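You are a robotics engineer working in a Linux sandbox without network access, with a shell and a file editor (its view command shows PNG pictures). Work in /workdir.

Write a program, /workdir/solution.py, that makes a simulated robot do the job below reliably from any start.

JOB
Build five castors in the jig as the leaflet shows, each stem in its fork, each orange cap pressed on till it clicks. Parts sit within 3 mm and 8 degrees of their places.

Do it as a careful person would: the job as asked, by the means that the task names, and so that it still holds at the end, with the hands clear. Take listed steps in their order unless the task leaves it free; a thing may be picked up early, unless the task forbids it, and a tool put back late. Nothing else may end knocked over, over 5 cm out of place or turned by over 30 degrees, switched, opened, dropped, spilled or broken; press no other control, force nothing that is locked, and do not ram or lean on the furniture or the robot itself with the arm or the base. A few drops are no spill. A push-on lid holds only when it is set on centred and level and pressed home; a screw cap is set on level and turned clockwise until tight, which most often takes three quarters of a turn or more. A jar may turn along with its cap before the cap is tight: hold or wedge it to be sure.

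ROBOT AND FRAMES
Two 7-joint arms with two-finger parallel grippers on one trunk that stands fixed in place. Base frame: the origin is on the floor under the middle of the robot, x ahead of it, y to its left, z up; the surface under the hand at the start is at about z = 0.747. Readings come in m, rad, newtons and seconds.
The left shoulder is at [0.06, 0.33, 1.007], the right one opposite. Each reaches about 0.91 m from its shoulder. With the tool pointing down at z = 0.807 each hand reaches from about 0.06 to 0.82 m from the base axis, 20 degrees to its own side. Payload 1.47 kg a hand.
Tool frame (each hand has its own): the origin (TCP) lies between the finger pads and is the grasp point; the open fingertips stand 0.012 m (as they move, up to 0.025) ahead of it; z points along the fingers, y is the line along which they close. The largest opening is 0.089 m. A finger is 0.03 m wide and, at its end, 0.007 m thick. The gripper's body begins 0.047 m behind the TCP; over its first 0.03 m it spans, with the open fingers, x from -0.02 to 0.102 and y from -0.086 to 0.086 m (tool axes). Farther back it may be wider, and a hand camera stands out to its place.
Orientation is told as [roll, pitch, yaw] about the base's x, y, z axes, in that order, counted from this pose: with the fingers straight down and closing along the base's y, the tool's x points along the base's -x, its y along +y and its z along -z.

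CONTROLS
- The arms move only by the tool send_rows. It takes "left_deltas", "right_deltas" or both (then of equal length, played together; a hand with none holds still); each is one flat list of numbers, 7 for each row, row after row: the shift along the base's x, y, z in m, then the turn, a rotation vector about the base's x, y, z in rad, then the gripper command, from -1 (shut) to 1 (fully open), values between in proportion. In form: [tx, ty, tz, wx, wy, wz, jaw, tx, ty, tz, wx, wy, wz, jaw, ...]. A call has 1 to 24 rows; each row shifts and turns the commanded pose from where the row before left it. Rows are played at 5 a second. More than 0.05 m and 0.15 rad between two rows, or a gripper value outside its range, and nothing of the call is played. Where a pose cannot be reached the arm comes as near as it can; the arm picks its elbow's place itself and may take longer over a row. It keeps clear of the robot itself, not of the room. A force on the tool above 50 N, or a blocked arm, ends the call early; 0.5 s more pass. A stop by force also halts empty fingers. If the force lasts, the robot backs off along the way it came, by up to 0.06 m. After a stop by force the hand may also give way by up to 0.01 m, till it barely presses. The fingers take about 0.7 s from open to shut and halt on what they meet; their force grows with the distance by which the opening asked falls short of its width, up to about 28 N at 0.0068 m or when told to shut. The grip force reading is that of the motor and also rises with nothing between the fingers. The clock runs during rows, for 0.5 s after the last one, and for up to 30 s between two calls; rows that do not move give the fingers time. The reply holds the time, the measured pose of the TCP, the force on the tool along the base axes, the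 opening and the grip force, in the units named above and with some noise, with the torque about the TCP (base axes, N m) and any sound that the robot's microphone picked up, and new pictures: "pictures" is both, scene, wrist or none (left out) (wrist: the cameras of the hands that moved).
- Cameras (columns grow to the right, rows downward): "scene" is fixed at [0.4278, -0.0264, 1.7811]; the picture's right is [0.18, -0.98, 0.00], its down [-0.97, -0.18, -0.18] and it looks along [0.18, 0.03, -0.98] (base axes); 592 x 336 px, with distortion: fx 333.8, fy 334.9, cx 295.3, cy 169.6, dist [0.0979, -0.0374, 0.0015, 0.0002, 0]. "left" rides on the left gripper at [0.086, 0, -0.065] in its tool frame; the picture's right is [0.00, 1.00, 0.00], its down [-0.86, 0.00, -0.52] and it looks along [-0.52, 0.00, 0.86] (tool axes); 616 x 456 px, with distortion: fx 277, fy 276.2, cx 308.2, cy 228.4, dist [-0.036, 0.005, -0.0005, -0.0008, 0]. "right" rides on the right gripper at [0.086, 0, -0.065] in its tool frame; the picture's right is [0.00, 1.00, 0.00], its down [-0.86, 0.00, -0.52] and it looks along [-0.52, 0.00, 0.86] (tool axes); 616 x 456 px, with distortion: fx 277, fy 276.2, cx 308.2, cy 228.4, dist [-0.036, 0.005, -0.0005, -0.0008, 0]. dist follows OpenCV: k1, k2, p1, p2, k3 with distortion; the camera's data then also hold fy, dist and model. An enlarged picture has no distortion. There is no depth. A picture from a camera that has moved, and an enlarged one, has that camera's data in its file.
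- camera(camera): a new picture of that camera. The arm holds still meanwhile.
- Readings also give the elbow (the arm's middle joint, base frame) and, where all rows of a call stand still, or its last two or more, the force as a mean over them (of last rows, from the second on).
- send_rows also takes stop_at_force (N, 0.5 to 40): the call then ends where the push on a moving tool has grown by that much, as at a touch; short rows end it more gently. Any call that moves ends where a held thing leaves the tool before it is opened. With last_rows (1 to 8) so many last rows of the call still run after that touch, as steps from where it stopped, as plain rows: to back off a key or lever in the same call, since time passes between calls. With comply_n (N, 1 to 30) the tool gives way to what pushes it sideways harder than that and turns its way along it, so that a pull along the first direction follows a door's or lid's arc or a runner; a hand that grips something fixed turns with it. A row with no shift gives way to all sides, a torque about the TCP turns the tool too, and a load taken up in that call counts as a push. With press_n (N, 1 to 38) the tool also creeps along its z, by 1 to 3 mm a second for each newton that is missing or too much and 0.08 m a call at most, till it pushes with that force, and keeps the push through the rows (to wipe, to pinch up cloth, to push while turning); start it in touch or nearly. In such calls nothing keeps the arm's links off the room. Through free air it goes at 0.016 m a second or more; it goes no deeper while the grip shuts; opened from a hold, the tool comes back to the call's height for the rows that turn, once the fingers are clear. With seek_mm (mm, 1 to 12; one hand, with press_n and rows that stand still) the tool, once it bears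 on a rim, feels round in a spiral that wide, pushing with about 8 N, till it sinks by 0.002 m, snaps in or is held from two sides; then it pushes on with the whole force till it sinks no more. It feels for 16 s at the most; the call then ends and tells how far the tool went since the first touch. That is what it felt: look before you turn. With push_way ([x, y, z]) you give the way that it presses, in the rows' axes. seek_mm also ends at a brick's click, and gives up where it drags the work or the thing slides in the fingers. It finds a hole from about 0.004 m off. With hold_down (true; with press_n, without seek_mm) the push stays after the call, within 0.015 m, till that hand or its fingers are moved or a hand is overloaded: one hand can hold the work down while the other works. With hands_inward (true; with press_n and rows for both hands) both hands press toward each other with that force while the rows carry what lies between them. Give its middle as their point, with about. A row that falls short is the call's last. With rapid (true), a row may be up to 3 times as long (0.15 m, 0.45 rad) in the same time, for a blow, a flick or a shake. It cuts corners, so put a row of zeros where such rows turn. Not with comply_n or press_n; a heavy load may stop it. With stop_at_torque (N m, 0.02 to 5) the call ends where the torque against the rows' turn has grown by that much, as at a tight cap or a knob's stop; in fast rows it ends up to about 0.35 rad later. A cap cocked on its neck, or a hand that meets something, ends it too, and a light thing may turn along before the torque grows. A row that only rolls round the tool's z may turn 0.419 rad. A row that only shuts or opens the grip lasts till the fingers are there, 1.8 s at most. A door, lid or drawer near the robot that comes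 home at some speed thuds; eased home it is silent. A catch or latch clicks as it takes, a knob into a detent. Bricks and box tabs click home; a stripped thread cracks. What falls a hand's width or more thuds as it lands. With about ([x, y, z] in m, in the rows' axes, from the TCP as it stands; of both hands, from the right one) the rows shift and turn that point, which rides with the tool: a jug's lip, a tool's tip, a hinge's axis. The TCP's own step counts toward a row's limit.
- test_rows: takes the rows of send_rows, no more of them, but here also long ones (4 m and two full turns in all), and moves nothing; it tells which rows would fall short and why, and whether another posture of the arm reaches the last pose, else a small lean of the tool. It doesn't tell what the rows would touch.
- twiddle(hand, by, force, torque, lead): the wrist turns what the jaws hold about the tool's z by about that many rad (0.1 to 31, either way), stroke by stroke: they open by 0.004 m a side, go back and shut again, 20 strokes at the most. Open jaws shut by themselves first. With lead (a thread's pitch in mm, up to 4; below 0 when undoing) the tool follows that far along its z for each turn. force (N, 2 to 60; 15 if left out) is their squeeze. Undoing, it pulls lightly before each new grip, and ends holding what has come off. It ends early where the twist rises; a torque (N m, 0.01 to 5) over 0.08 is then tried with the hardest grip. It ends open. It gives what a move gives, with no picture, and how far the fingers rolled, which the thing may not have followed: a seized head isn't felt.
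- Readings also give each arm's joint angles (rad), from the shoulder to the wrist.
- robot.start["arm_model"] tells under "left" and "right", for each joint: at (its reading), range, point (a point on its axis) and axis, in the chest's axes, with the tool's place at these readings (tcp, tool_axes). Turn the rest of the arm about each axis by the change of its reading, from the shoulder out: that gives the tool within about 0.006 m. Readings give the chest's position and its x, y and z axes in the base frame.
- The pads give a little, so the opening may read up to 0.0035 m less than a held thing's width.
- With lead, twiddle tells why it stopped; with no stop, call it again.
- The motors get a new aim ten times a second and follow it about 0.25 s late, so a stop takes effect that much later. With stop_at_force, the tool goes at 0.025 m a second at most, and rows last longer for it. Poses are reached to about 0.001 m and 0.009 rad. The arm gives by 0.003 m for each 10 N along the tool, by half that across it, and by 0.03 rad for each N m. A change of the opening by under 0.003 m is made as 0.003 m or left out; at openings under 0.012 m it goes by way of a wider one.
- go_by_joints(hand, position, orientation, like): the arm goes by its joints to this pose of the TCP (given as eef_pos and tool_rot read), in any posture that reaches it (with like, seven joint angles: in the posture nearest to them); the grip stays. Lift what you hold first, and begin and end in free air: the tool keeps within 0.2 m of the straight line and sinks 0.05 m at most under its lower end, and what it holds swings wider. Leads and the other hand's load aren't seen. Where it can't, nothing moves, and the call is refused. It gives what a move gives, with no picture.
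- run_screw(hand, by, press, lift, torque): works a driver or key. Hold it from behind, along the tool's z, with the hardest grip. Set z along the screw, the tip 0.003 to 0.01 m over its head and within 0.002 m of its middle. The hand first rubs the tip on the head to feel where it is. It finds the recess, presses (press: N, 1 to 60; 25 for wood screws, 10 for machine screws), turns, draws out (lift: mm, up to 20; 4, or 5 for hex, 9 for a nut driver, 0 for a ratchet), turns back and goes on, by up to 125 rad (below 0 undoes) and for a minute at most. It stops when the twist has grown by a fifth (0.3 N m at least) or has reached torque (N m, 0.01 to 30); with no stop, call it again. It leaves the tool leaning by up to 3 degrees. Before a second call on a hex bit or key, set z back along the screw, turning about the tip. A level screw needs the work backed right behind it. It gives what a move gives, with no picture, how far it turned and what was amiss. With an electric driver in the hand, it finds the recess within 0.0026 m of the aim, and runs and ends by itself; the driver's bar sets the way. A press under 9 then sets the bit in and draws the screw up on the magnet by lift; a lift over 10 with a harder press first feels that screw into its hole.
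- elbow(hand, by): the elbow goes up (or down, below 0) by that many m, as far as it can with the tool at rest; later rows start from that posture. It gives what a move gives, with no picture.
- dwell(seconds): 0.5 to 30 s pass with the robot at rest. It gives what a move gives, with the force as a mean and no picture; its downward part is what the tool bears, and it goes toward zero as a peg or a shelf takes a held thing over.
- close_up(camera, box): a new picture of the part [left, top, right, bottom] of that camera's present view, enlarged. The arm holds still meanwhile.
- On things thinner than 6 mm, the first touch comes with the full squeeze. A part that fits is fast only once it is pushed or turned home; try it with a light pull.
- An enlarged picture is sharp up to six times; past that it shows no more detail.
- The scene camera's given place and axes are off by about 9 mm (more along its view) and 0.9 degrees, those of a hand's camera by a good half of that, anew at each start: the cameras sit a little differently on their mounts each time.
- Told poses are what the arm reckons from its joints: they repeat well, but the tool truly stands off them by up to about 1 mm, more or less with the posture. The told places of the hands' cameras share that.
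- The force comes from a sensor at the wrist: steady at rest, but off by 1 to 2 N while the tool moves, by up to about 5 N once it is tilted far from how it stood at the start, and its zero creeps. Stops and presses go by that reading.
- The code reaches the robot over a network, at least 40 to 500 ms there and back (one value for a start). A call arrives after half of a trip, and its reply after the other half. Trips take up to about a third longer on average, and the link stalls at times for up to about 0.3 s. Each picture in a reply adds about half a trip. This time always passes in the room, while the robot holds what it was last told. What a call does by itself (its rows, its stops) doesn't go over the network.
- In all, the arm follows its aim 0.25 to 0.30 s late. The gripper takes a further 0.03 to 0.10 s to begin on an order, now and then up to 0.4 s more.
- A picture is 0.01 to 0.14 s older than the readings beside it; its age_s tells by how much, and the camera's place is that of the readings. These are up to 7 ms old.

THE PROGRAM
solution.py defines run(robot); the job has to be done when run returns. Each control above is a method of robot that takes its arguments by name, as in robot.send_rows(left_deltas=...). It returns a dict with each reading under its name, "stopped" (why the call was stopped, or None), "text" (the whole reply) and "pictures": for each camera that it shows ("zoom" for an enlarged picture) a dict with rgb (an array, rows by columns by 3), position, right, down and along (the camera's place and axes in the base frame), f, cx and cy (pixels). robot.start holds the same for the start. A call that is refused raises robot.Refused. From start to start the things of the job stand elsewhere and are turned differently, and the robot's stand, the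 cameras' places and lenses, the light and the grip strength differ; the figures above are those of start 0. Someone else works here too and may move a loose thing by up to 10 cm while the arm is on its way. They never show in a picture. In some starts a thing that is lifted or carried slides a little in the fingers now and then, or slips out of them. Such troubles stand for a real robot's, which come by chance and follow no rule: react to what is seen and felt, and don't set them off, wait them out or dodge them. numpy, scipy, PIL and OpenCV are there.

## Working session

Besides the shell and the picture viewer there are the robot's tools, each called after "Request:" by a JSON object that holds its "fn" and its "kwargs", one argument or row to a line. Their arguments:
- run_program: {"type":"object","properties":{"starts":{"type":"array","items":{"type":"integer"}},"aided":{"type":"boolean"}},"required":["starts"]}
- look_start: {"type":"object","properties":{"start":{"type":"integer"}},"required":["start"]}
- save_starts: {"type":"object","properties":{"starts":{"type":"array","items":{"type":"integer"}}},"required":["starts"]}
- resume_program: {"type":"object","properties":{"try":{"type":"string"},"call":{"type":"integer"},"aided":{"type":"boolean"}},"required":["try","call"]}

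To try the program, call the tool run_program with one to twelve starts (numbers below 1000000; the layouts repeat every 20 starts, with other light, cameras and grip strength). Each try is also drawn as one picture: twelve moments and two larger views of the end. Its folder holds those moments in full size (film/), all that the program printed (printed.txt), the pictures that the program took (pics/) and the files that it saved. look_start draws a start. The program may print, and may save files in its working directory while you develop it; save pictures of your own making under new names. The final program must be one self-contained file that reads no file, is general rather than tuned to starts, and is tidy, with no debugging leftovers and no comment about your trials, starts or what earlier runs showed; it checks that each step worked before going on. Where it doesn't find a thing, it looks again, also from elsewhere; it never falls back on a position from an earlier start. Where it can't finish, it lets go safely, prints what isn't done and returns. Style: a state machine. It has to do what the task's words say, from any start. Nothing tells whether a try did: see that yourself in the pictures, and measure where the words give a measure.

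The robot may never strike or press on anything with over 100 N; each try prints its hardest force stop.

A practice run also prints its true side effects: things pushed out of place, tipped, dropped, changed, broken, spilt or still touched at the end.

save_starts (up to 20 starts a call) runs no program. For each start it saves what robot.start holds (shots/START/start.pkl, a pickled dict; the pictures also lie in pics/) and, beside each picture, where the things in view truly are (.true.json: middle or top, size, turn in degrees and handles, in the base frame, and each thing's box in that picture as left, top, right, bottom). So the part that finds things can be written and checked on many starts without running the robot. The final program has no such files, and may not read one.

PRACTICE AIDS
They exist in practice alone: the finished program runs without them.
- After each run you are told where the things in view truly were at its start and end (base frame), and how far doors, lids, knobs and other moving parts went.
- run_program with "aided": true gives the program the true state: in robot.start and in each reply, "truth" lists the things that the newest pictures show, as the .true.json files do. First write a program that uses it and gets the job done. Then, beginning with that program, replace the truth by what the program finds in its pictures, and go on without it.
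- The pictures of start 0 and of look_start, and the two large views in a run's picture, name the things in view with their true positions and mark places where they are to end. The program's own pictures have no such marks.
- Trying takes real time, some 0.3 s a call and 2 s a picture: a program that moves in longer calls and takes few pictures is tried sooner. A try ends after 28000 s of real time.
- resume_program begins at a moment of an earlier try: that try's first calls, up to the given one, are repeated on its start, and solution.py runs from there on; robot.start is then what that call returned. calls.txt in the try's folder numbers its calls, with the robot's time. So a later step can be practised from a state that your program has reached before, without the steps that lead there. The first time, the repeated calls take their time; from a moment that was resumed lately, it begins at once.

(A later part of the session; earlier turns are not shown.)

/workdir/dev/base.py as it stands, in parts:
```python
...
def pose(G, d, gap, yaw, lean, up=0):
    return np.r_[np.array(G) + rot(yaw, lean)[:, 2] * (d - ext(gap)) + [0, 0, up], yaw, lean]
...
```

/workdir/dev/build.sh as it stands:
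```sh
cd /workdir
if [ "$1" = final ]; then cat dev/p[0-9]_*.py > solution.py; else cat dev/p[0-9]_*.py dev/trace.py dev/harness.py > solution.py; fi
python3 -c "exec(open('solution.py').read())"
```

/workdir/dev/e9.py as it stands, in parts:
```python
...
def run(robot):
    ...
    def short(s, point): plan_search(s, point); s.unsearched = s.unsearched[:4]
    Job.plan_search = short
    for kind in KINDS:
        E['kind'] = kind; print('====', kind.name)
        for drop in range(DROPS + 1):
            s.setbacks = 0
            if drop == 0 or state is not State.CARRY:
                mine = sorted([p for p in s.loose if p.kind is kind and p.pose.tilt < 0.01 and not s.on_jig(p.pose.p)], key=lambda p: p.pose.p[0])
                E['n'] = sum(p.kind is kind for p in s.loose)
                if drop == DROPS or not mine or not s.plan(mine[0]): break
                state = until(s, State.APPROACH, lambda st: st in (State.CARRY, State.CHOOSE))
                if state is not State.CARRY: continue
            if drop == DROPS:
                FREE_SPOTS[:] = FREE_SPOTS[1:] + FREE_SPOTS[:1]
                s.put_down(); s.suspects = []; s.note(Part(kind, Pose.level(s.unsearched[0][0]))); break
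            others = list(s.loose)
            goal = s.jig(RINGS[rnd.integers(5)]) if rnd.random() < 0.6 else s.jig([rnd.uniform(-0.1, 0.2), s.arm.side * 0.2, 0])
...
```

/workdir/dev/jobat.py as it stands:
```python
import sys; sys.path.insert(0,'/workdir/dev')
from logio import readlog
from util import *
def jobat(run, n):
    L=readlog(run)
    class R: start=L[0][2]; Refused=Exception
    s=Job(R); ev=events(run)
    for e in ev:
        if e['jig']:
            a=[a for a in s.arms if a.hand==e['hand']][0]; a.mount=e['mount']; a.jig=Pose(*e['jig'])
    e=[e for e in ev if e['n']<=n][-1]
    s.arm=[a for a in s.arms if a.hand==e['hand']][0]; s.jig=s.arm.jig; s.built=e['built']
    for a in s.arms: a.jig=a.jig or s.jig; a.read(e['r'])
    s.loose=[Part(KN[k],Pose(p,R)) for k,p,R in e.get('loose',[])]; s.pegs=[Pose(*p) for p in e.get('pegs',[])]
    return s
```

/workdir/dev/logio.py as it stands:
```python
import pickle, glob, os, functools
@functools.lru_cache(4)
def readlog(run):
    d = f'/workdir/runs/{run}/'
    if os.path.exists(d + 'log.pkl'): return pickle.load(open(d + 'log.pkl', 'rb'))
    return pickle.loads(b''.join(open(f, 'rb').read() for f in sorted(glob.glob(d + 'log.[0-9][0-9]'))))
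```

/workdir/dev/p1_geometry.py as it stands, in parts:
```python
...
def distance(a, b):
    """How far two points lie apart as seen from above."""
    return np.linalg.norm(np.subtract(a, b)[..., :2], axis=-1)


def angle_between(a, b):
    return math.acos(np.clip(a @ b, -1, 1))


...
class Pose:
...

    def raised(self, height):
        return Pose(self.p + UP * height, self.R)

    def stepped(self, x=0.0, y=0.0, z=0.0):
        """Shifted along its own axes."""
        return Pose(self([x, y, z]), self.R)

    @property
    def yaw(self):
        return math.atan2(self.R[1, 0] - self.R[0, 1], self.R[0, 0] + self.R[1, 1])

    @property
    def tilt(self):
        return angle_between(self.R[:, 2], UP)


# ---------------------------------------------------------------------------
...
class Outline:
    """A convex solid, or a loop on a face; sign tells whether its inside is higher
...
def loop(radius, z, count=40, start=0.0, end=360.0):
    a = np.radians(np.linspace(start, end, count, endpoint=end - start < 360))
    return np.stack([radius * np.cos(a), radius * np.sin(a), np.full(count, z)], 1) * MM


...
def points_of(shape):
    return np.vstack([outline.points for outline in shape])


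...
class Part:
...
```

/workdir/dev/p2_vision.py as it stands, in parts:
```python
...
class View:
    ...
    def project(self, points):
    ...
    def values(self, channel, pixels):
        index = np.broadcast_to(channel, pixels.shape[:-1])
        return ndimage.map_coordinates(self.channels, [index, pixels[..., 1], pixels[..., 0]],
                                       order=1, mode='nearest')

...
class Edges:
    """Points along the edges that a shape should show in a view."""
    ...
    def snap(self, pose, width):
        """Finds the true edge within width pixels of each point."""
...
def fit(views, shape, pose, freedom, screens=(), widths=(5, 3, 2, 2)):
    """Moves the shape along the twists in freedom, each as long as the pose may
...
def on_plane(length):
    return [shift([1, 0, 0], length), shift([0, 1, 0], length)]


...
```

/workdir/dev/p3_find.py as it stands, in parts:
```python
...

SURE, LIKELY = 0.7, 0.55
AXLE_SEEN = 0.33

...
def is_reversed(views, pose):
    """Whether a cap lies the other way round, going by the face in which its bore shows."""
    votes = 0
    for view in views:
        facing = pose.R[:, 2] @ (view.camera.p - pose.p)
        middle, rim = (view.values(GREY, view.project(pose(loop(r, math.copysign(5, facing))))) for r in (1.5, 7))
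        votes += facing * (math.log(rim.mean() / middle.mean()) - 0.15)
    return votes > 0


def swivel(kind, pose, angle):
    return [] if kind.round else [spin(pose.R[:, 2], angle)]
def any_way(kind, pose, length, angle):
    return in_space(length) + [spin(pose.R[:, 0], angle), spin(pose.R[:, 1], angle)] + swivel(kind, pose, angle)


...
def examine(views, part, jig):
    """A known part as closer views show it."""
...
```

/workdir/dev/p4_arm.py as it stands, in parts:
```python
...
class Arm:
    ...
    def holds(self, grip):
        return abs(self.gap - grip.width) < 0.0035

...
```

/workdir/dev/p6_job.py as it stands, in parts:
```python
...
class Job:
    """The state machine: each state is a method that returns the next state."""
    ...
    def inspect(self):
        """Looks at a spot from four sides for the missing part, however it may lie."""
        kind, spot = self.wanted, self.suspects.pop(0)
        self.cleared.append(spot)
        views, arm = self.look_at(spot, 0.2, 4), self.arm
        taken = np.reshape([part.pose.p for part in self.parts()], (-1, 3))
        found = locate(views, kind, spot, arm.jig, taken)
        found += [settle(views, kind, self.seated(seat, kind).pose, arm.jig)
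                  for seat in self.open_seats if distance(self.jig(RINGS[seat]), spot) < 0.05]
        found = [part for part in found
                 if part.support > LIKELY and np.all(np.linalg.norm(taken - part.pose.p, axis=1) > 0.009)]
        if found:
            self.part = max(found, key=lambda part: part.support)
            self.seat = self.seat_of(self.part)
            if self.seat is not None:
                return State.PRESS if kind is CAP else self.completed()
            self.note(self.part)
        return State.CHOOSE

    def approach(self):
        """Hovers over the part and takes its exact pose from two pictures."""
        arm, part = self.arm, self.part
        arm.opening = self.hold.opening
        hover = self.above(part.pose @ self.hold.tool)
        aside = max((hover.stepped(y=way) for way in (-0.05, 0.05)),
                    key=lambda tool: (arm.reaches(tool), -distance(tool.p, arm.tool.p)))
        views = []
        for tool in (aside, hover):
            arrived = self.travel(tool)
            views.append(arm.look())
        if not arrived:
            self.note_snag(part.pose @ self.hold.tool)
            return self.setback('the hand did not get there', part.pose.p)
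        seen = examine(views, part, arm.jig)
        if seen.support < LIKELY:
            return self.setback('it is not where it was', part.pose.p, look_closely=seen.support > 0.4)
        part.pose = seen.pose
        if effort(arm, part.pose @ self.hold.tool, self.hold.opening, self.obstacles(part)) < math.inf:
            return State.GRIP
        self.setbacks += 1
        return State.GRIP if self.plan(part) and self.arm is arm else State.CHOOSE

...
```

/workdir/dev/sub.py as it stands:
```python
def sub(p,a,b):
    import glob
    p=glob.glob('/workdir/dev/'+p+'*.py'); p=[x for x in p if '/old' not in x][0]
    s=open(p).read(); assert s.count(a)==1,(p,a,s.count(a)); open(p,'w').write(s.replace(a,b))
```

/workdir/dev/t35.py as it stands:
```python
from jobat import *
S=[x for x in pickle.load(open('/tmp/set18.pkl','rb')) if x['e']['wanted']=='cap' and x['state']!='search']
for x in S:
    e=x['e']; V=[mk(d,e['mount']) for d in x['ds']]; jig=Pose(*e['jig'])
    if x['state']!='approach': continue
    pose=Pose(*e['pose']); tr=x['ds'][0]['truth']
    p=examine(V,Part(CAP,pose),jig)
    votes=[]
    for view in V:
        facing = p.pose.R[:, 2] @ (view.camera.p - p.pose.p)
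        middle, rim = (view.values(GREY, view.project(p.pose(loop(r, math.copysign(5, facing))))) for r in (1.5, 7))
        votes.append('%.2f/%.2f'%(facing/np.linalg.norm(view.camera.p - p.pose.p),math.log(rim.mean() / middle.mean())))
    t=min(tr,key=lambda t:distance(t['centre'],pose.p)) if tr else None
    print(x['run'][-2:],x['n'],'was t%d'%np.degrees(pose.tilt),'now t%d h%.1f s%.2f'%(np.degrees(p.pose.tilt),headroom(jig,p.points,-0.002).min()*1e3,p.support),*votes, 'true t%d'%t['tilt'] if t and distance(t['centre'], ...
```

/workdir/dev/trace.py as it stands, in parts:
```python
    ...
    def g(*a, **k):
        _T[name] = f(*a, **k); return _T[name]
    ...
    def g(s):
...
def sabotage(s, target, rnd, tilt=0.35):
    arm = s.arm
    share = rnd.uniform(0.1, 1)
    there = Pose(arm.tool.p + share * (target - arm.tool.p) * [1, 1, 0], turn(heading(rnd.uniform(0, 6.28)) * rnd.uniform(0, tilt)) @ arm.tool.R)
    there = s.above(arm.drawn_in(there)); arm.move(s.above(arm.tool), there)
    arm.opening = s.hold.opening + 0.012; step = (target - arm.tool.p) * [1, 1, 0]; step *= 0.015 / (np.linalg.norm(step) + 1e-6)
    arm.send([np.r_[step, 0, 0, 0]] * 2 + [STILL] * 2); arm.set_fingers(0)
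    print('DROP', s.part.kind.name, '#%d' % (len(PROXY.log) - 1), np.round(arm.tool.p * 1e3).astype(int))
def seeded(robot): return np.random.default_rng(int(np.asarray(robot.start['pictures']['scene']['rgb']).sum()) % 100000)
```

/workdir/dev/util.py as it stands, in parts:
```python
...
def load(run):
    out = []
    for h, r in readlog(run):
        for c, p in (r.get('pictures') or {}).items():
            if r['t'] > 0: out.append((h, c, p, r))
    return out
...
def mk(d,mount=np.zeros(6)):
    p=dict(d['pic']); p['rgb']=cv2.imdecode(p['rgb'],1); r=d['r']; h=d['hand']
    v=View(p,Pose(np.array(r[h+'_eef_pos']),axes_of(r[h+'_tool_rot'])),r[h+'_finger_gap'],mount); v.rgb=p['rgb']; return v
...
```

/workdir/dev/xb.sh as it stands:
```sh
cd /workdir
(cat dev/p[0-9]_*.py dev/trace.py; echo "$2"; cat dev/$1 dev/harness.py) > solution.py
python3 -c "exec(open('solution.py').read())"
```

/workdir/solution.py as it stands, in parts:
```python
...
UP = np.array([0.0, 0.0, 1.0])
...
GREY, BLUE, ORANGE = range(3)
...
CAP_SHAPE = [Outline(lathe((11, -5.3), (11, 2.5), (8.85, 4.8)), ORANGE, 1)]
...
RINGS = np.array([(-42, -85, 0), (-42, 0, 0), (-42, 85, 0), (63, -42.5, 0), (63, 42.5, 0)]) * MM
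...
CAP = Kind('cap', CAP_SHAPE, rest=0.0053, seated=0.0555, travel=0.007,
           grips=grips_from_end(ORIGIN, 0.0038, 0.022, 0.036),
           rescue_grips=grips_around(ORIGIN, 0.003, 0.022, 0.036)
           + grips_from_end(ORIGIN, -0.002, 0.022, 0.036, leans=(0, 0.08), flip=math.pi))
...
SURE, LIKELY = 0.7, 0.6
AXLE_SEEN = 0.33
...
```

```bash
cd /workdir/dev; export OMP_NUM_THREADS=1; cat > t36.py <<'EOF'
from jobat import *
S=[x for x in pickle.load(open('/tmp/set18.pkl','rb')) if x['e']['wanted']=='cap' and x['state']=='approach']
def setch(v,c):
    rgb=cv2.GaussianBlur(v.rgb.astype(np.float32),(0,0),0.6)+6; r,g,b=cv2.split(rgb); v.channels[2]=(r-g)/(r+g+c)*(350+c)/275
R={0:[],1:[]}
SIL=CAP_SHAPE[0]
shapes=[[SIL],[SIL,Outline(loop(11,2.5),ORANGE,1,UP)],[SIL,Outline(loop(10.5,3),ORANGE,1,UP)]]
for x in S:
    e=x['e']; V=[mk(d,e['mount']) for d in x['ds']]; jig=Pose(*e['jig'])
    p=examine(V,Part(CAP,Pose(*e['pose'])),jig)
    row=[]
    for c in (200,60):
        for v in V: setch(v,c)
        for shape in shapes:
            f=fit(V,shape,p.pose,on_plane(0.003)); g=fit(V,shape,p.pose,any_way(CAP,p.pose,0.004,0.1))
            row.append((f.support,distance(f.pose.p,p.pose.p)*1e3,np.degrees(angle_between(g.pose.R[:,2],p.pose.R[:,2]))))
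    R[int(p.pose.tilt>0.1)].append(row)
for k in R:
    r=np.array(R[k]); print(k,len(r)); print(r[...,0].min(0).round(2)); print(r[...,0].mean(0).round(2)); print(r[...,1].mean(0).round(2)); print(r[...,2].mean(0).round(1),r[...,2].max(0).round(1))
EOF
python3 t36.py
```

```text
0 28
[0.62 0.66 0.6  0.62 0.65 0.64]
[0.72 0.72 0.67 0.78 0.72 0.72]
[0.   0.21 0.11 0.22 0.13 0.18]
[15.7 23.4 26.  13.7 26.5 28.5] [25.1 37.6 35.4 23.  34.  36.1]
1 12
[0.88 0.55 0.58 0.88 0.54 0.58]
[0.98 0.89 0.9  0.97 0.87 0.89]
[0.   0.02 0.06 0.06 0.09 0.12]
[3.3 4.5 4.2 4.4 6.  5.5] [ 6.4  6.4  6.4 12.9 12.9 12.9]
```

```bash
cd /workdir/dev; export OMP_NUM_THREADS=1; cat > t37.py <<'EOF'
from jobat import *
S=[x for x in pickle.load(open('/tmp/set18.pkl','rb')) if x['e']['wanted']=='cap' and x['state']=='approach' and (x['run'][-2:],x['n']) in (('38',73),('39',91),('43',41))]
tiles=[]
for x in S:
    e=x['e']; V=[mk(d,e['mount']) for d in x['ds']]; jig=Pose(*e['jig'])
    p=examine(V,Part(CAP,Pose(*e['pose'])),jig); v=V[-1]
    c=v.project(p.pose.p).astype(int); k=8; h=26
    im=cv2.resize(v.rgb[c[1]-h:c[1]+h,c[0]-h:c[0]+h],None,fx=k,fy=k,interpolation=cv2.INTER_CUBIC).copy()
    E=Edges(v,CAP_SHAPE,p.pose).snap(p.pose,2)
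    for a,b,f,o in zip(v.project(p.pose(E.points)),E.target,E.found,E.offset):
        q=((a-c+h+0.5)*k).astype(int); cv2.circle(im,tuple(map(int,q)),2,(0,255,0) if f and abs(o)<1.2 else (255,0,255),-1)
    tiles.append(im)
from PIL import Image
Image.fromarray(np.hstack(tiles)).save('/tmp/a.png')
EOF
python3 t37.py
```

```text
(no output)
```

View /tmp/a.png

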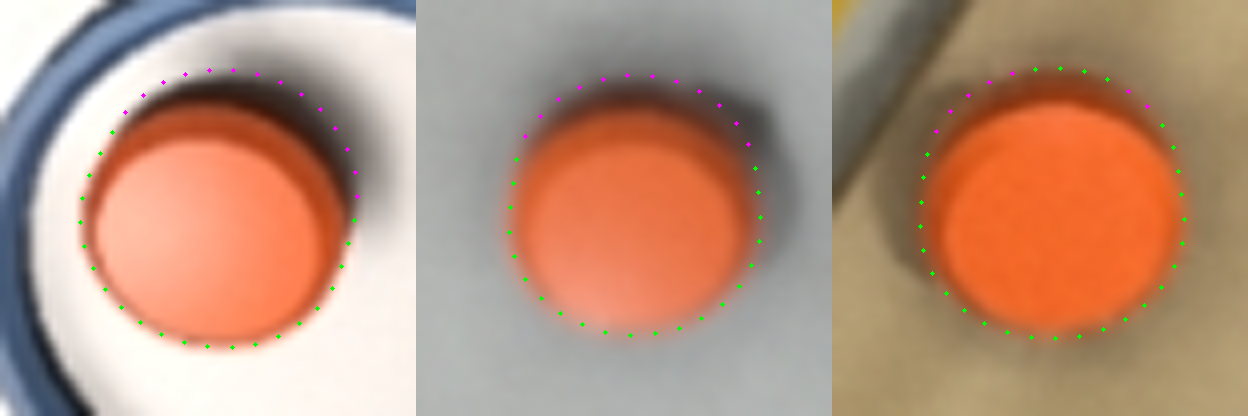

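```bash
cd /workdir/dev; export OMP_NUM_THREADS=1; PYTHONPATH=. python3 - <<'EOF'
from sub import sub
sub('p3_', '''    votes = 0
    for view in views:
        facing = pose.R[:, 2] @ (view.camera.p - pose.p)
        middle, rim = (view.values(GREY, view.project(pose(loop(r, math.copysign(5, facing))))) for r in (1.5, 7))
        votes += facing * (math.log(rim.mean() / middle.mean()) - 0.15)
    return votes > 0
''', '''    votes = 0
    for view in views:
        sight = view.camera.p - pose.p
        facing = pose.R[:, 2] @ sight / np.linalg.norm(sight)
        if abs(facing) > 0.7:
            middle, rim = (view.values(GREY, view.project(pose(loop(r, 5 * np.sign(facing))))) for r in (1.5, 7))
            votes += facing * (math.log(rim.mean() / middle.mean()) - 0.3)
    return votes > 0
''')
sub('p3_', '''SURE, LIKELY = 0.7, 0.55
AXLE_SEEN''', '''SURE = 0.7
AXLE_SEEN''')
sub('p1_', '''    @property
    def points(self):
        return self.pose(points_of(self.kind.shape))
''', '''    @property
    def likely(self):
        """Whether enough of its edges showed; the foot of a cap lies in the cap's own shade."""
        return self.support > (0.45 if self.kind is CAP else 0.55)

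    @property
    def points(self):
        return self.pose(points_of(self.kind.shape))
''')
sub('p6_', '''        found = [part for part in found
                 if part.support > LIKELY and np.all(np.linalg.norm(taken - part.pose.p, axis=1) > 0.009)]''',
'''        found = [part for part in found if part.likely and np.all(np.linalg.norm(taken - part.pose.p, axis=1) > 0.009)]''')
sub('p6_', 'if seen.support < LIKELY:', 'if not seen.likely:')
EOF
sed -i "s/E\['n'\] = sum(p.kind is kind for p in s.loose)/E['n'] = min(5, sum(p.kind is kind for p in s.loose))/" e9.py
cd ..; sh dev/build.sh; cd dev; python3 t35.py | tail -12; cat e8.py
```

```text
42 189 was t21 now t0 h-0.0 s0.77 0.85/-0.02 0.89/-0.07 
43 41 was t0 now t0 h-0.0 s0.80 0.84/0.00 0.87/0.00 true t0
43 55 was t23 now t53 h-2.7 s0.90 0.08/0.04 0.17/-0.01 true t124
43 59 was t54 now t54 h-2.3 s0.93 0.27/-0.14 0.28/-0.09 true t124
43 63 was t55 now t55 h-1.1 s1.00 0.49/0.03 0.50/-0.28 true t124
43 80 was t125 now t125 h-3.3 s1.00 -0.21/0.10 -0.22/0.10 true t124
43 85 was t0 now t0 h-0.0 s0.80 0.84/0.01 0.87/0.00 
43 99 was t0 now t180 h-0.0 s1.00 -0.86/0.80 -0.89/0.87 
43 106 was t0 now t180 h-0.0 s1.00 -0.86/0.86 -0.88/0.91 
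43 113 was t0 now t180 h-0.0 s1.00 -0.86/0.84 -0.88/0.91 
43 120 was t0 now t180 h-0.0 s1.00 -0.86/0.85 -0.88/0.92 
43 125 was t0 now t0 h-0.0 s0.75 0.84/0.01 0.87/0.01 

def run(robot):
    s = restore(robot, 'right', [1, 1, 2, 1, 1]); s.pegs.append(s.loose.pop([p.kind for p in s.loose].index(BODY)).pose)
    spot = np.array([0.595, -0.086, 0.77])
    s.search()
    for way in (0.2, 0.16):
        for roll, lean in ((1.6, -0.25), (0.4, -0.25), (0.4, 0.2), (1.6, 0.2), (2.8, 0.1), (4.0, 0.1), (5.2, 0.1)):
            t = s.arm.viewpoint(spot * [1, 1, 0] + UP * s.jig.p[2], roll, lean, way)
            if s.arm.reaches(t): s.travel(t); s.arm.look()
```

```bash
cd /workdir/dev; cat > e10.py <<'EOF'
def run(robot):
    s = Job(robot); rnd = seeded(robot)
    drops = set(rnd.choice(20, DROPS, replace=False).tolist()); print('drops at', drops)
    carry = s.carry
    def dropping():
        k = sum(s.built)
        if k in drops and s.arm.holds(s.hold):
            drops.discard(k); sabotage(s, s.jig(RINGS[s.seat]), rnd, 0.15)
        return carry()
    s.carry = dropping
    s.run(); print('END t%d' % PROXY.log[-1][2].get('t', 0), s.built, s.setbacks)
EOF
sh xb.sh e10.py 'DROPS = 2'
```

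```text
(no output)
```

Request:
{"fn": "run_program", "kwargs": {
  "starts": [44,45,46,47,48,49],
  "aided": true
}}

```text
start 44: the program ran to its end; ended at 1111 s after 586 calls; force stops 0; side effects: none; picture: runs/019_start44/film.png
truly, at the start (base frame, m): axle wheel middle [0.505, 0.161, 0.777], turned -93.0 degrees; castor body middle [0.496, -0.218, 0.767], turned -180.0 degrees; plain wheel middle [0.487, 0.235, 0.756], turned -86.0 degrees; axle wheel middle [0.581, 0.163, 0.777], turned -88.0 degrees; castor body middle [0.576, -0.218, 0.767], turned -180.0 degrees; plain wheel middle [0.577, 0.237, 0.756], turned -87.0 degrees; axle wheel middle [0.65, 0.158, 0.777], turned -89.0 degrees; castor body middle [0.656, -0.218, 0.767], turned -180.0 degrees; plain wheel middle [0.661, 0.251, 0.756], turned -85.0 degrees; axle wheel middle [0.738, 0.158, 0.777], turned -86.0 degrees; castor body middle [0.736, -0.218, 0.767], turned -180.0 degrees; plain wheel middle [0.745, 0.24, 0.756], turned -103.0 degrees; axle wheel middle [0.815, 0.163, 0.777], turned -90.0 degrees; castor body middle [0.816, -0.218, 0.767], turned -180.0 degrees; plain wheel middle [0.82, 0.236, 0.756], turned -84.0 degrees; axle cap middle [0.497, -0.294, 0.753], turned -98.0 degrees
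truly, at the end (base frame, m): axle wheel middle [0.505, -0.105, 0.781], turned -117.0 degrees; castor body middle [0.526, 0.067, 0.777], turned -90.0 degrees; plain wheel middle [0.506, -0.105, 0.794], turned -77.0 degrees; axle wheel middle [0.61, -0.062, 0.781], turned -98.0 degrees; castor body middle [0.631, 0.024, 0.777], turned -91.0 degrees; plain wheel middle [0.61, -0.062, 0.794], turned -80.0 degrees; axle wheel middle [0.505, -0.019, 0.781], turned -112.0 degrees; castor body middle [0.526, -0.018, 0.777], turned -90.0 degrees; plain wheel middle [0.505, -0.02, 0.794], turned -85.0 degrees; axle wheel middle [0.611, 0.023, 0.781], turned -101.0 degrees; castor body middle [0.63, -0.061, 0.777], turned -90.0 degrees; plain wheel middle [0.611, 0.023, 0.794], turned -102.0 degrees; axle wheel middle [0.505, 0.066, 0.781], turned -133.0 degrees; castor body middle [0.526, -0.104, 0.777], turned -90.0 degrees; plain wheel middle [0.506, 0.066, 0.794], turned -61.0 degrees; axle cap middle [0.505, 0.065, 0.809], turned -59.0 degrees

start 45: the program ran to its end; ended at 1352 s after 621 calls; force stops 0; side effects: none; picture: runs/019_start45/film.png
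truly, at the start (base frame, m): axle wheel middle [0.496, 0.162, 0.777], turned -103.0 degrees; castor body middle [0.496, -0.218, 0.767], turned -180.0 degrees; plain wheel middle [0.488, 0.25, 0.756], turned -88.0 degrees; axle wheel middle [0.579, 0.17, 0.777], turned -112.0 degrees; castor body middle [0.576, -0.218, 0.767], turned -180.0 degrees; plain wheel middle [0.586, 0.254, 0.756], turned -91.0 degrees; axle wheel middle [0.654, 0.167, 0.777], turned -86.0 degrees; castor body middle [0.656, -0.218, 0.767], turned -180.0 degrees; plain wheel middle [0.655, 0.243, 0.756], turned -90.0 degrees; axle wheel middle [0.736, 0.157, 0.777], turned -90.0 degrees; castor body middle [0.736, -0.218, 0.767], turned -180.0 degrees; plain wheel middle [0.74, 0.243, 0.756], turned -97.0 degrees; axle wheel middle [0.807, 0.169, 0.777], turned -84.0 degrees; castor body middle [0.816, -0.218, 0.767], turned -180.0 degrees; plain wheel middle [0.815, 0.243, 0.756], turned -90.0 degrees; axle cap middle [0.528, -0.291, 0.753], turned -108.0 degrees
truly, at the end (base frame, m): axle wheel middle [0.505, -0.105, 0.781], turned -123.0 degrees; castor body middle [0.525, 0.067, 0.777], turned -91.0 degrees; plain wheel middle [0.505, -0.106, 0.794], turned -80.0 degrees; axle wheel middle [0.61, -0.062, 0.781], turned -126.0 degrees; castor body middle [0.631, 0.024, 0.777], turned -91.0 degrees; plain wheel middle [0.61, -0.062, 0.794], turned -91.0 degrees; axle wheel middle [0.505, -0.02, 0.781], turned -112.0 degrees; castor body middle [0.525, -0.018, 0.777], turned -90.0 degrees; plain wheel middle [0.505, -0.02, 0.794], turned -90.0 degrees; axle wheel middle [0.61, 0.023, 0.781], turned -107.0 degrees; castor body middle [0.631, -0.061, 0.777], turned -90.0 degrees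; plain wheel middle [0.61, 0.023, 0.794], turned -99.0 degrees; axle wheel middle [0.505, 0.066, 0.781], turned -79.0 degrees; castor body middle [0.526, -0.104, 0.777], turned -89.0 degrees; plain wheel middle [0.505, 0.066, 0.794], turned -82.0 degrees; axle cap middle [0.505, 0.066, 0.808], turned -68.0 degrees
solution.py:436: RuntimeWarning: divide by zero encountered in divide
  return step, np.where(channel == GREY, step / (0.12 * (inner + outer)) + tint / 0.1, step / 0.1)

start 46: the program ran to its end; ended at 2780 s after 952 calls; force stops 0; side effects: none; picture: runs/019_start46/film.png
truly, at the start (base frame, m): axle wheel middle [0.503, 0.153, 0.777], turned -91.0 degrees; castor body middle [0.496, -0.218, 0.767], turned -180.0 degrees; plain wheel middle [0.5, 0.239, 0.756], turned -92.0 degrees; axle wheel middle [0.573, 0.153, 0.777], turned -89.0 degrees; castor body middle [0.576, -0.218, 0.767], turned -180.0 degrees; plain wheel middle [0.57, 0.242, 0.756], turned -99.0 degrees; axle wheel middle [0.67, 0.162, 0.777], turned -90.0 degrees; castor body middle [0.656, -0.218, 0.767], turned -180.0 degrees; plain wheel middle [0.66, 0.238, 0.756], turned -94.0 degrees; axle wheel middle [0.747, 0.16, 0.777], turned -85.0 degrees; castor body middle [0.736, -0.218, 0.767], turned -180.0 degrees; plain wheel middle [0.734, 0.24, 0.756], turned -72.0 degrees; axle wheel middle [0.815, 0.163, 0.777], turned -90.0 degrees; castor body middle [0.816, -0.218, 0.767], turned -180.0 degrees; plain wheel middle [0.816, 0.252, 0.756], turned -84.0 degrees; axle cap middle [0.543, -0.291, 0.753], turned -102.0 degrees
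truly, at the end (base frame, m): axle wheel middle [0.506, -0.105, 0.781], turned -116.0 degrees; castor body middle [0.526, 0.067, 0.777], turned -90.0 degrees; plain wheel middle [0.5, 0.239, 0.756], turned -92.0 degrees; axle wheel middle [0.61, -0.062, 0.781], turned -105.0 degrees; castor body middle [0.567, 0.0, 0.771], turned 104.0 degrees; plain wheel middle [0.57, 0.242, 0.756], turned -99.0 degrees; axle wheel middle [0.505, -0.019, 0.781], turned -114.0 degrees; castor body middle [0.526, -0.018, 0.777], turned -90.0 degrees; plain wheel middle [0.66, 0.238, 0.756], turned -94.0 degrees; axle wheel middle [0.611, 0.023, 0.781], turned -102.0 degrees; castor body middle [0.631, -0.06, 0.777], turned -90.0 degrees; plain wheel middle [0.734, 0.24, 0.756], turned -72.0 degrees; axle wheel middle [0.505, 0.066, 0.781], turned -100.0 degrees; castor body middle [0.526, -0.103, 0.777], turned -89.0 degrees; plain wheel middle [0.816, 0.252, 0.756], turned -84.0 degrees; axle cap middle [0.543, -0.291, 0.753], turned -102.0 degrees

start 47: the program ran to its end; ended at 2614 s after 874 calls; force stops 0; side effects: none; picture: runs/019_start47/film.png
truly, at the start (base frame, m): axle wheel middle [0.496, 0.168, 0.777], turned -89.0 degrees; castor body middle [0.496, -0.218, 0.767], turned -180.0 degrees; plain wheel middle [0.484, 0.239, 0.756], turned -88.0 degrees; axle wheel middle [0.566, 0.169, 0.777], turned -102.0 degrees; castor body middle [0.576, -0.218, 0.767], turned -180.0 degrees; plain wheel middle [0.584, 0.244, 0.756], turned -92.0 degrees; axle wheel middle [0.645, 0.166, 0.777], turned -91.0 degrees; castor body middle [0.656, -0.218, 0.767], turned -180.0 degrees; plain wheel middle [0.655, 0.243, 0.756], turned -88.0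 degrees; axle wheel middle [0.741, 0.164, 0.777], turned -108.0 degrees; castor body middle [0.736, -0.218, 0.767], turned -180.0 degrees; plain wheel middle [0.745, 0.246, 0.756], turned -92.0 degrees; axle wheel middle [0.815, 0.163, 0.777], turned -90.0 degrees; castor body middle [0.816, -0.218, 0.767], turned -180.0 degrees; plain wheel middle [0.815, 0.243, 0.756], turned -90.0 degrees; axle cap middle [0.506, -0.288, 0.753], turned -93.0 degrees
truly, at the end (base frame, m): axle wheel middle [0.505, -0.105, 0.781], turned -113.0 degrees; castor body middle [0.525, 0.067, 0.777], turned -90.0 degrees; plain wheel middle [0.484, 0.239, 0.756], turned -88.0 degrees; axle wheel middle [0.505, 0.066, 0.781], turned -81.0 degrees; castor body middle [0.63, 0.025, 0.777], turned -90.0 degrees; plain wheel middle [0.584, 0.244, 0.756], turned -92.0 degrees; axle wheel middle [0.61, -0.062, 0.781], turned -115.0 degrees; castor body middle [0.525, -0.018, 0.777], turned -90.0 degrees; plain wheel middle [0.655, 0.243, 0.756], turned -88.0 degrees; axle wheel middle [0.505, -0.019, 0.781], turned -132.0 degrees; castor body middle [0.63, -0.061, 0.777], turned -90.0 degrees; plain wheel middle [0.745, 0.246, 0.756], turned -92.0 degrees; axle wheel middle [0.61, 0.023, 0.781], turned -97.0 degrees; castor body middle [0.458, 0.054, 0.766], turned -91.0 degrees; plain wheel middle [0.815, 0.243, 0.756], turned -90.0 degrees; axle cap middle [0.506, -0.288, 0.753], turned -93.0 degrees

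start 48: the program ran to its end; ended at 2261 s after 763 calls; force stops 0; side effects: none; picture: runs/019_start48/film.png
truly, at the start (base frame, m): axle wheel middle [0.492, 0.171, 0.777], turned -87.0 degrees; castor body middle [0.496, -0.218, 0.767], turned -180.0 degrees; plain wheel middle [0.497, 0.247, 0.756], turned -90.0 degrees; axle wheel middle [0.561, 0.175, 0.777], turned -87.0 degrees; castor body middle [0.576, -0.218, 0.767], turned -180.0 degrees; plain wheel middle [0.575, 0.243, 0.756], turned -90.0 degrees; axle wheel middle [0.634, 0.175, 0.777], turned -95.0 degrees; castor body middle [0.656, -0.218, 0.767], turned -180.0 degrees; plain wheel middle [0.641, 0.251, 0.756], turned -93.0 degrees; axle wheel middle [0.72, 0.176, 0.777], turned -90.0 degrees; castor body middle [0.736, -0.218, 0.767], turned -180.0 degrees; plain wheel middle [0.735, 0.243, 0.756], turned -90.0 degrees; axle wheel middle [0.794, 0.151, 0.777], turned -90.0 degrees; castor body middle [0.816, -0.218, 0.767], turned -180.0 degrees; plain wheel middle [0.811, 0.244, 0.756], turned -74.0 degrees; axle cap middle [0.527, -0.305, 0.753], turned -91.0 degrees
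truly, at the end (base frame, m): axle wheel middle [0.505, -0.105, 0.781], turned -111.0 degrees; castor body middle [0.525, 0.067, 0.777], turned -90.0 degrees; plain wheel middle [0.497, 0.247, 0.756], turned -90.0 degrees; axle wheel middle [0.61, -0.062, 0.781], turned -102.0 degrees; castor body middle [0.63, 0.025, 0.777], turned -90.0 degrees; plain wheel middle [0.575, 0.243, 0.756], turned -90.0 degrees; axle wheel middle [0.505, -0.019, 0.781], turned -117.0 degrees; castor body middle [0.525, -0.018, 0.777], turned -91.0 degrees; plain wheel middle [0.641, 0.251, 0.756], turned -93.0 degrees; axle wheel middle [0.61, 0.023, 0.781], turned -106.0 degrees; castor body middle [0.63, -0.06, 0.777], turned -90.0 degrees; plain wheel middle [0.735, 0.243, 0.756], turned -90.0 degrees; axle wheel middle [0.505, 0.066, 0.781], turned 156.0 degrees; castor body middle [0.832, -0.219, 0.766], turned -88.0 degrees; plain wheel middle [0.811, 0.244, 0.756], turned -74.0 degrees; axle cap middle [0.527, -0.305, 0.753], turned -91.0 degrees

start 49: the program ran to its end; ended at 1207 s after 591 calls; force stops 0; side effects: none; picture: runs/019_start49/film.png
truly, at the start (base frame, m): axle wheel middle [0.496, 0.172, 0.777], turned -87.0 degrees; castor body middle [0.496, -0.218, 0.767], turned -180.0 degrees; plain wheel middle [0.504, 0.25, 0.756], turned -88.0 degrees; axle wheel middle [0.572, 0.164, 0.777], turned -84.0 degrees; castor body middle [0.576, -0.218, 0.767], turned -180.0 degrees; plain wheel middle [0.589, 0.248, 0.756], turned -88.0 degrees; axle wheel middle [0.645, 0.153, 0.777], turned -92.0 degrees; castor body middle [0.656, -0.218, 0.767], turned -180.0 degrees; plain wheel middle [0.656, 0.245, 0.756], turned -89.0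 degrees; axle wheel middle [0.73, 0.163, 0.777], turned -80.0 degrees; castor body middle [0.736, -0.218, 0.767], turned -180.0 degrees; plain wheel middle [0.726, 0.241, 0.756], turned -97.0 degrees; axle wheel middle [0.815, 0.163, 0.777], turned -90.0 degrees; castor body middle [0.816, -0.218, 0.767], turned -180.0 degrees; plain wheel middle [0.815, 0.243, 0.756], turned -90.0 degrees; axle cap middle [0.502, -0.299, 0.753], turned -81.0 degrees
truly, at the end (base frame, m): axle wheel middle [0.505, -0.105, 0.781], turned -110.0 degrees; castor body middle [0.526, 0.067, 0.777], turned -91.0 degrees; plain wheel middle [0.506, -0.104, 0.794], turned -79.0 degrees; axle wheel middle [0.611, -0.062, 0.781], turned -102.0 degrees; castor body middle [0.631, 0.024, 0.777], turned -89.0 degrees; plain wheel middle [0.611, -0.062, 0.794], turned -80.0 degrees; axle wheel middle [0.505, -0.019, 0.781], turned -102.0 degrees; castor body middle [0.526, -0.018, 0.777], turned -90.0 degrees; plain wheel middle [0.505, -0.019, 0.794], turned -89.0 degrees; axle wheel middle [0.611, 0.023, 0.781], turned -91.0 degrees; castor body middle [0.631, -0.061, 0.777], turned -90.0 degrees; plain wheel middle [0.611, 0.023, 0.794], turned -97.0 degrees; axle wheel middle [0.505, 0.066, 0.781], turned -95.0 degrees; castor body middle [0.526, -0.103, 0.777], turned -89.0 degrees; plain wheel middle [0.505, 0.066, 0.794], turned -110.0 degrees; axle cap middle [0.505, 0.066, 0.808], turned -41.0 degrees
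```

```bash
cd /workdir; for k in 44 45 49; do echo == $k; grep -v "^#[0-9]* [LR][a-z][0-9] \(l[0-9.]* \)\?s[0-9.]* sh[-0-9.>]* \(v[0-9.]*\|click\)\( F[0-9]* True\)\?$" runs/019_start$k/out.txt | cut -c1-220; done
```

```text
== 44
drops at {19, 4}
jig ('r', [547.3, -19.5, 753.4]) ('l', [547.0, -19.6, 752.2]) 5555
DROP axle wheel #141 [708 129 883]
axle wheel: it slipped out of the fingers
  search #144 1555
   #180 t274.7 stopped in row 5 (right hand): the held thing left the tool; the commanded pose is now the measured one
body: it slipped out of the fingers
  search #183 0455 [ 459 -186] [ 627 -200]
  inspect #192 [ 459 -186] b[ 444 -181  759] t37 s0.81 | castor [ 458 -194  763] t37 
#196 Rb2 l0.42 s0.90 t38 z-9.7 sh-0.6 v0.70
   #233 t378.5 the right tool went since the first touch: [-0.0016, -0.0012, 0.0002] | stopped in row 3 (right hand): it sank and bears again, or is held from two sides; the commanded p
#280 Rb0 l0.28 s0.80 sl0.86 [ 0  0  0  6  0 -1] sh0.1 v0.57
   #337 t559.5 the left tool went since the first touch: [0.0001, -0.0007, -0.0001]
#344 Lp1 s0.86 sl0.99 [0 1 0 0 1 0] sh-0.0 v0.84
   #379 t627.8 left hand out of reach, approached as far as the arm can: row 8 (row 8: the arm is stretched; short by 0.01 m and 0.017 rad)
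   #380 t628.6 left hand out of reach, approached as far as the arm can: row 1 (row 1: the arm is stretched; short by 0.019 m and 0.0 rad)
   #382 t635.2 left hand out of reach, approached as far as the arm can: row 13 (row 13: the arm is stretched; short by 0.007 m and 0.017 rad)
#385 Lp2 l0.22 s0.87 sl0.99 [ -1   0  -1   0 -20   0] sh1.4 v0.89
#431 Rc4 s0.80 sl0.86 [ 0 -1  0  0 -1  0] sh1.8 v1.00 F30 True
#456 Rc1 s0.92 sl0.85 [ 1  0 -2  0 36  0] sh7.5>7.4>3.3 v1.00 F20 True
DROP cap #518 [ 764 -250  856]
cap: it slipped out of the fingers
  search #521 0000 [ 776 -268]
  inspect #530 [ 776 -268] c[ 775 -267  759] t83 s0.99 |  
   #535 Rc0 l1.32 w22 s1.00 t77 z2.8 hand over #544 PUT_DOWN
cap: laid down, to be taken anew
  inspect #558 [376  20] c[378  25 747] t0 s0.78 |  
#564 Lc0 s0.62 t0 z-8.0 sh1.3 v1.00 F30 True
END t1111 [4, 4, 4, 4, 4] 5
== 45
drops at {16, 17}
jig ('r', [547.6, -20.3, 752.7]) ('l', [546.7, -19.9, 752.5]) 5555
   #139 t220.4 stopped in row 10 (left hand): the held thing left the tool; the commanded pose is now the measured one
axle wheel: it slipped out of the fingers
  search #142 1555 [593 110] [505  65]
#146 La2 s0.92 t0 z4.0 sh0.0 v0.94
   #245 t389.5 the right tool went since the first touch: [-0.0021, -0.0019, -0.0402] | stopped in row 3 (right hand): it sank and bears again, or is held from two sides; the commanded 
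   #288 t476.6 the left tool went since the first touch: [-0.0001, -0.0002, -0.0002]
#273 Lp0 s0.97 sl0.99 [0 1 0 0 0 0] sh21.4>21.2>16.5>-0.3 v0.95
   #348 t587.0 the left tool went since the first touch: [-0.0021, 0.0008, -0.0004]
DROP cap #416 [611  36 853]
cap: it slipped out of the fingers
  search #419 0003 [513  24] [479  77] [610  22]
  inspect #428 [513  24] c[514  25 757] t179 s0.67 |  
DROP cap #470 [509 -24 852]
cap: it slipped out of the fingers
  search #473 0003 [633  44] [501  98] [505 -20]
  inspect #508 [633  44] c[611  23 809] t0 s0.83 |  
  inspect #519 [501  98] c[507 151 788] t65 s0.13 |  
  inspect #529 [505 -20] c[514  26 757] t180 s0.77 |  
  search #532 0002
  search #534 0002 [543 -14] [541  94]
  inspect #543 [543 -14] c[514  26 757] t179 s0.85 |  
  inspect #553 [541  94] c[519 151 788] t66 s0.14 |  
  search #557 0002
  search #560 0002
  search #562 0002
  search #565 0002
  search #568 0002 [535  40]
  inspect #577 [535  40] c[505  66 808] t0 s0.96 |  
  search #581 0002
  search #584 0002
  search #586 0002
  search #588 0002 [483 114]
trace inspect ValueError('max() iterable argument is empty')
  search #600 0002
  search #603 0002
  search #606 0002
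  search #608 0002
  search #611 0002
  search #614 0002
  search #617 0002
  search #620 0002
Not done: castor 1 lacks its cap
Not done: castor 4 lacks its cap
END t1351 [3, 4, 4, 3, 4] 3
== 49
drops at {16, 3}
jig ('r', [546.9, -19.8, 752.7]) ('l', [547.2, -19.9, 752.4]) 5555
DROP axle wheel #119 [685 110 879]
axle wheel: it slipped out of the fingers
  search #122 2555 [621 238]
#126 La4 l0.08 s0.89 t14 z-3.6 sh-1.3 v0.92
#172 Rb2 s0.83 sl0.83 [ 0  0  0 13 22 12] sh1.2 v0.73
#233 Rb3 s0.92 sl0.74 [ -1   1   0 -16 -12  87] sh0.8 v0.70
   #362 t607.7 stopped in row 4 (left hand): the held thing left the tool; the commanded pose is now the measured one
plain wheel: it slipped out of the fingers
  search #365 0015
   #384 t663.8 the left tool went since the first touch: [-0.0007, 0.0011, -0.0006]
DROP cap #431 [ 610 -200  851]
cap: it slipped out of the fingers
  search #434 0004
   #438 Rc4 l3.14 w22 s1.00 t180 z-0.5 hand over #480 CARRY
#438 Rc4 l3.14 w22 s1.00 t180 z-0.5 sh6.9>7.1>2.5 v1.00 F20 True
   #508 t995.4 stopped in row 6 (right hand): the held thing left the tool; the commanded pose is now the measured one
cap: it slipped out of the fingers
  search #511 0003
   #531 t1072.5 the right tool went since the first touch: [-0.0002, 0.0002, -0.0038]
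END t1206 [4, 4, 4, 4, 4] 6
```

```bash
cd /workdir; for k in 46; do echo == $k; grep -v "^#[0-9]* [LR][a-z][0-9] \(l[0-9.]* \)\?s[0-9.]* sh[-0-9.>]* \(v[0-9.]*\|click\)\( F[0-9]* True\)\?$" runs/019_start$k/out.txt | cut -c1-170 | head -70; done
```

```text
== 46
drops at {4, 6}
jig ('r', [547.1, -19.5, 752.3]) ('l', [547.2, -19.5, 752.9]) 5555
DROP axle wheel #141 [581  89 883]
axle wheel: it slipped out of the fingers
  search #144 1555 [641 115] [591 115]
#148 La2 s0.89 t0 z4.0 sh0.3 v0.89
DROP body #202 [611  27 861]
body: it slipped out of the fingers
  search #205 0355 [587   7] [610  23]
  inspect #214 [587   7] b[586   7 776] t15 s0.63 | castor [567   0 771] t16 
  inspect #284 [610  23] b[610  21 771] t157 s0.46 | castor [567   0 771] t16 
  search #287 0155 [545  41] [ 537 -111]
  inspect #296 [545  41] b[585   9 782] t29 s0.52 | castor [567   0 771] t16 
  inspect #306 [ 537 -111] b[522 -95 773] t68 s0.41 | castor [567   0 771] t16 
  search #309 0155 [643 -71] [603  -5] [685 -83]
  inspect #318 [643 -71] b[629 -53 774] t75 s0.41 | castor [567   0 771] t16 
  inspect #328 [603  -5] b[623 -49 785] t108 s0.41 | castor [567   0 771] t16 
  inspect #338 [685 -83] b[627 -54 776] t57 s0.37 | castor [567   0 771] t16 
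  search #342 0155 [529 243]
  inspect #351 [529 243] b[503 247 760] t26 s0.35 | castor [567   0 771] t16 
  search #354 0155
  search #356 0155 [461 -18]
  inspect #365 [461 -18] b[517  14 798] t77 s0.39 | castor [567   0 771] t16 
  search #369 0155 [632 -87]
  inspect #378 [632 -87] b[619 -52 772] t119 s0.39 | castor [567   0 771] t16 
  search #382 0155
  search #385 0155
  search #387 0155 [ 522 -128]
  inspect #396 [ 522 -128] b[524 -98 780] t63 s0.36 | castor [567   0 771] t16 
  search #399 0155 [539 -23] [563  31] [633   9] [573 113] [505 109] [653 113] [687  35]
  inspect #408 [539 -23] b[575  -5 772] t95 s0.41 | castor [567   0 771] t16 
  inspect #418 [563  31] b[587  10 779] t21 s0.49 | castor [567   0 771] t16 
  inspect #428 [633   9] b[613 -52 770] t131 s0.42 | castor [567   0 771] t16 
  inspect #439 [573 113] b[523  73 772] t107 s0.38 | castor [567   0 771] t16 
  inspect #449 [505 109] b[503  76 770] t138 s0.43 | castor [567   0 771] t16 
  inspect #459 [653 113] b[609  30 788] t54 s0.28 | castor [567   0 771] t16 
  inspect #469 [687  35] b[580   5 812] t108 s0.36 | castor [567   0 771] t16 
  search #472 0155 [615 107]
  inspect #481 [615 107] b[611  23 776] t145 s0.45 | castor [567   0 771] t16 
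  search #484 0155 [829 -41] [827 113] [689   1] [829  43]
  inspect #492 [829 -41] b[840 -96 788] t37 s0.59 | castor [567   0 771] t16 
body: it is not where it was
   #497 Rb4 l1.09 w11 s0.21 t37 z21.2 CHOOSE
  search #499 0155
  search #501 0155 [643 -71] [603  -5] [683 -83]
  inspect #510 [643 -71] b[610 -62 776] t5 s0.44 | castor [567   0 771] t16 
  inspect #520 [603  -5] b[609  21 775] t0 s0.34 | castor [567   0 771] t16 
  inspect #530 [683 -83] b[626 -51 773] t106 s0.37 | castor [567   0 771] t16 
  search #533 0155
  search #535 0155 [545  41] [ 537 -113]
  inspect #544 [545  41] b[587   9 778] t17 s0.51 | castor [567   0 771] t16 
  inspect #554 [ 537 -113] b[521 -96 779] t69 s0.41 | castor [567   0 771] t16 
  search #557 0155 [632 -87]
  inspect #566 [632 -87] b[629 -55 778] t65 s0.38 | castor [567   0 771] t16 
  search #570 0155
  search #572 0155 [531 241]
  inspect #581 [531 241] b[569 243 765] t20 s0.37 | castor [567   0 771] t16 
  search #584 0155 [463 -20]
  inspect #593 [463 -20] b[544   0 790] t81 s0.38 | castor [567   0 771] t16 
  search #597 0155 [ 520 -130]
  inspect #606 [ 520 -130] b[ 523 -100  784] t100 s0.42 | castor [567   0 771] t16 
  search #610 0155
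   #611 t1602.6 left hand out of reach, approached as far as the arm can: row 15 (row 15: the arm is stretched; short by 0.004 m and 0.0 rad)
   #612 t1604.3 left hand out of reach, approached as far as the arm can: row 1 (row 1: the arm is stretched; short by 0.012 m and 0.0 rad)
   #614 t1612.0 left hand out of reach, approached as far as the arm can: row 18 (row 18: the arm is stretched; short by 0.006 m and 0.0 rad)
  search #615 0155 [ 800 -146] [810 -56]
  inspect #625 [ 800 -146] b[ 865 -138  774] t83 s0.42 | castor [567   0 771] t16 
  inspect #636 [810 -56] b[ 867 -111  771] t71 s0.43 | castor [567   0 771] t16 
  search #639 0155 [637 115] [ 587 -151] [689  -1] [827 109] [693  63] [ 757 -151]
  inspect #649 [637 115] b[655 128 762] t135 s0.31 | castor [567   0 771] t16 
```

```bash
cd /workdir; cat > dev/short.sh <<'EOF'
# short.sh run-folder [lines]: the log without the lines of parts that went in plainly
grep -v "^#[0-9]* [LR][a-z][0-9] \(l[0-9.]* \)\?s[0-9.]* \(sl[0-9.]* \[[-0-9 ]*\] \)\?sh[-0-9.>]* \(v[0-9.]*\|click\)\( F[0-9]* True\)\?$" /workdir/runs/$1/out.txt | grep -v "went since the first touch\|search #[0-9]* [0-9]*$" | sed 's/; the commanded pose is now the measured one//; s/approached as far as the arm can: //' | cut -c1-150 | head -${2:-40}
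EOF
for k in 47 48; do echo == $k; sh dev/short.sh 019_start$k 34; done
```

```text
== 47
drops at {9, 14}
jig ('r', [547.1, -20.0, 752.9]) ('l', [547.5, -19.7, 752.2]) 5555
   #73 t153.1 stopped in row 10 (left hand): the held thing left the tool
axle wheel: it slipped out of the fingers
  search #76 3555 [596 -47] [611 -62]
  inspect #85 [596 -47] a[592 -45 765] t0 s0.83 |  
#91 Ra2 s0.87 t0 z8.4 sh-1.8 v0.84
   #271 t529.7 heard: thud
DROP body #272 [ 674 -159  863]
body: it slipped out of the fingers
  search #275 0055 [538 -45] [754 -91] [638  -1] [636 -87]
  inspect #284 [538 -45] b[525 -15 771] t82 s0.36 | castor [766 -83 756] t15 
  inspect #294 [754 -91] b[752 -97 751] t15 s0.90 | castor [766 -83 756] t15 
   #299 Rb0 l0.52 w11 s0.86 t15 z-16.8 hand over #306 PUT_DOWN
body: laid down, to be taken anew
  inspect #320 [378  20] b[382  17 751] t15 s0.87 | castor [388  36 756] t15 
   #326 Lb0 l0.27 w11 s0.84 t14 z-15.9 hand over #333 PUT_DOWN
body: laid down, to be taken anew
  inspect #347 [377 -60] b[373 -55 751] t15 s0.83 | castor [390 -65 756] t15 
   #353 Rb0 l0.27 w11 s0.83 t14 z-16.8 hand over #360 PUT_DOWN
body: laid down, to be taken anew
  inspect #374 [377  19] b[373  18 752] t15 s0.91 | castor [388  30 756] t15 
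   #380 Lb0 l0.27 w11 s0.81 t14 z-16.4 hand over #388 PUT_DOWN
body: laid down, to be taken anew
  inspect #402 [378 -62] b[378 -58 751] t15 s0.81 | castor [395 -67 756] t15 
   #408 Rb0 l0.27 w11 s0.82 t14 z-16.7 hand over #415 PUT_DOWN
body: laid down, to be taken anew
  inspect #429 [377  20] b[378  20 751] t15 s0.94 | castor [393  33 756] t15 
   #435 Lb0 l0.27 w11 s0.84 t15 z-16.0 hand over #442 PUT_DOWN
   #443 t1020.8 stopped in row 5 (left hand): the held thing left the tool
body: it slipped out of the fingers
  search #446 0055 [474  56] [578 -46]
  inspect #455 [474  56] b[440  57 758] t38 s0.78 | castor [458  54 766] t38 
  inspect #465 [578 -46] b[610 -62 776] t0 s0.60 | castor [458  54 766] t38 
== 48
drops at {4, 14}
jig ('r', [546.6, -19.6, 752.5]) ('l', [546.2, -19.9, 752.1]) 5555
DROP axle wheel #142 [661 111 880]
axle wheel: it slipped out of the fingers
  search #145 0555 [607 235]
trace inspect ValueError('max() iterable argument is empty')
  search #157 0555 [696  41]
  inspect #166 [696  41] a[699  14 765] t116 s0.83 | axle wh[694  32 756] t117 
   #171 La2 l1.57 w16 s0.66 t117 z9.3 hand over #179 PUT_DOWN
axle wheel: laid down, to be taken anew
  inspect #193 [377 -60] a[377 -42 748] t0 s0.81 |  
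#199 Ra2 s0.86 t0 z-8.0 sh0.0 v0.83
   #310 t632.8 stopped in row 4 (right hand): the held thing left the tool
body: it slipped out of the fingers
  search #313 0055 [ 815 -219] [641 -87] [ 797 -351] [685 -95]
  inspect #322 [ 815 -219] b[ 829 -224  766] t141 s0.37 | castor [ 832 -219  766] t28 
  inspect #332 [641 -87] b[631 -59 773] t84 s0.37 | castor [ 832 -219  766] t28 
trace inspect ValueError('max() iterable argument is empty')
  inspect #352 [685 -95] b[628 -58 773] t76 s0.32 | castor [ 832 -219  766] t28 
  search #357 0055 [684  -3] [660 117]
  inspect #366 [684  -3] b[620 -52 790] t82 s0.33 | castor [ 832 -219  766] t28 
  inspect #377 [660 117] b[623  30 768] t14 s0.34 | castor [ 832 -219  766] t28 
  search #383 0055 [536  40] [620  -4]
trace inspect ValueError('max() iterable argument is empty')
  inspect #402 [620  -4] b[608 -64 780] t27 s0.49 | castor [ 832 -219  766] t28 
  search #408 0055 [642  41]
  inspect #417 [642  41] b[626  30 771] t71 s0.36 | castor [ 832 -219  766] t28 
  search #420 0055 [466 -20]
  inspect #429 [466 -20] b[504 -19 776] t0 s0.59 | castor [ 832 -219  766] t28 
  search #437 0055 [697 -33] [ 615 -161] [ 721 -351] [ 687 -155]
  inspect #446 [697 -33] b[619 -48 772] t112 s0.35 | castor [ 832 -219  766] t28 
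  inspect #456 [ 615 -161] b[ 683 -210  844] t77 s0.19 | castor [ 832 -219  766] t28 
trace inspect ValueError('max() iterable argument is empty')
  inspect #476 [ 687 -155] b[644 -72 775] t59 s0.25 | castor [ 832 -219  766] t28 
```

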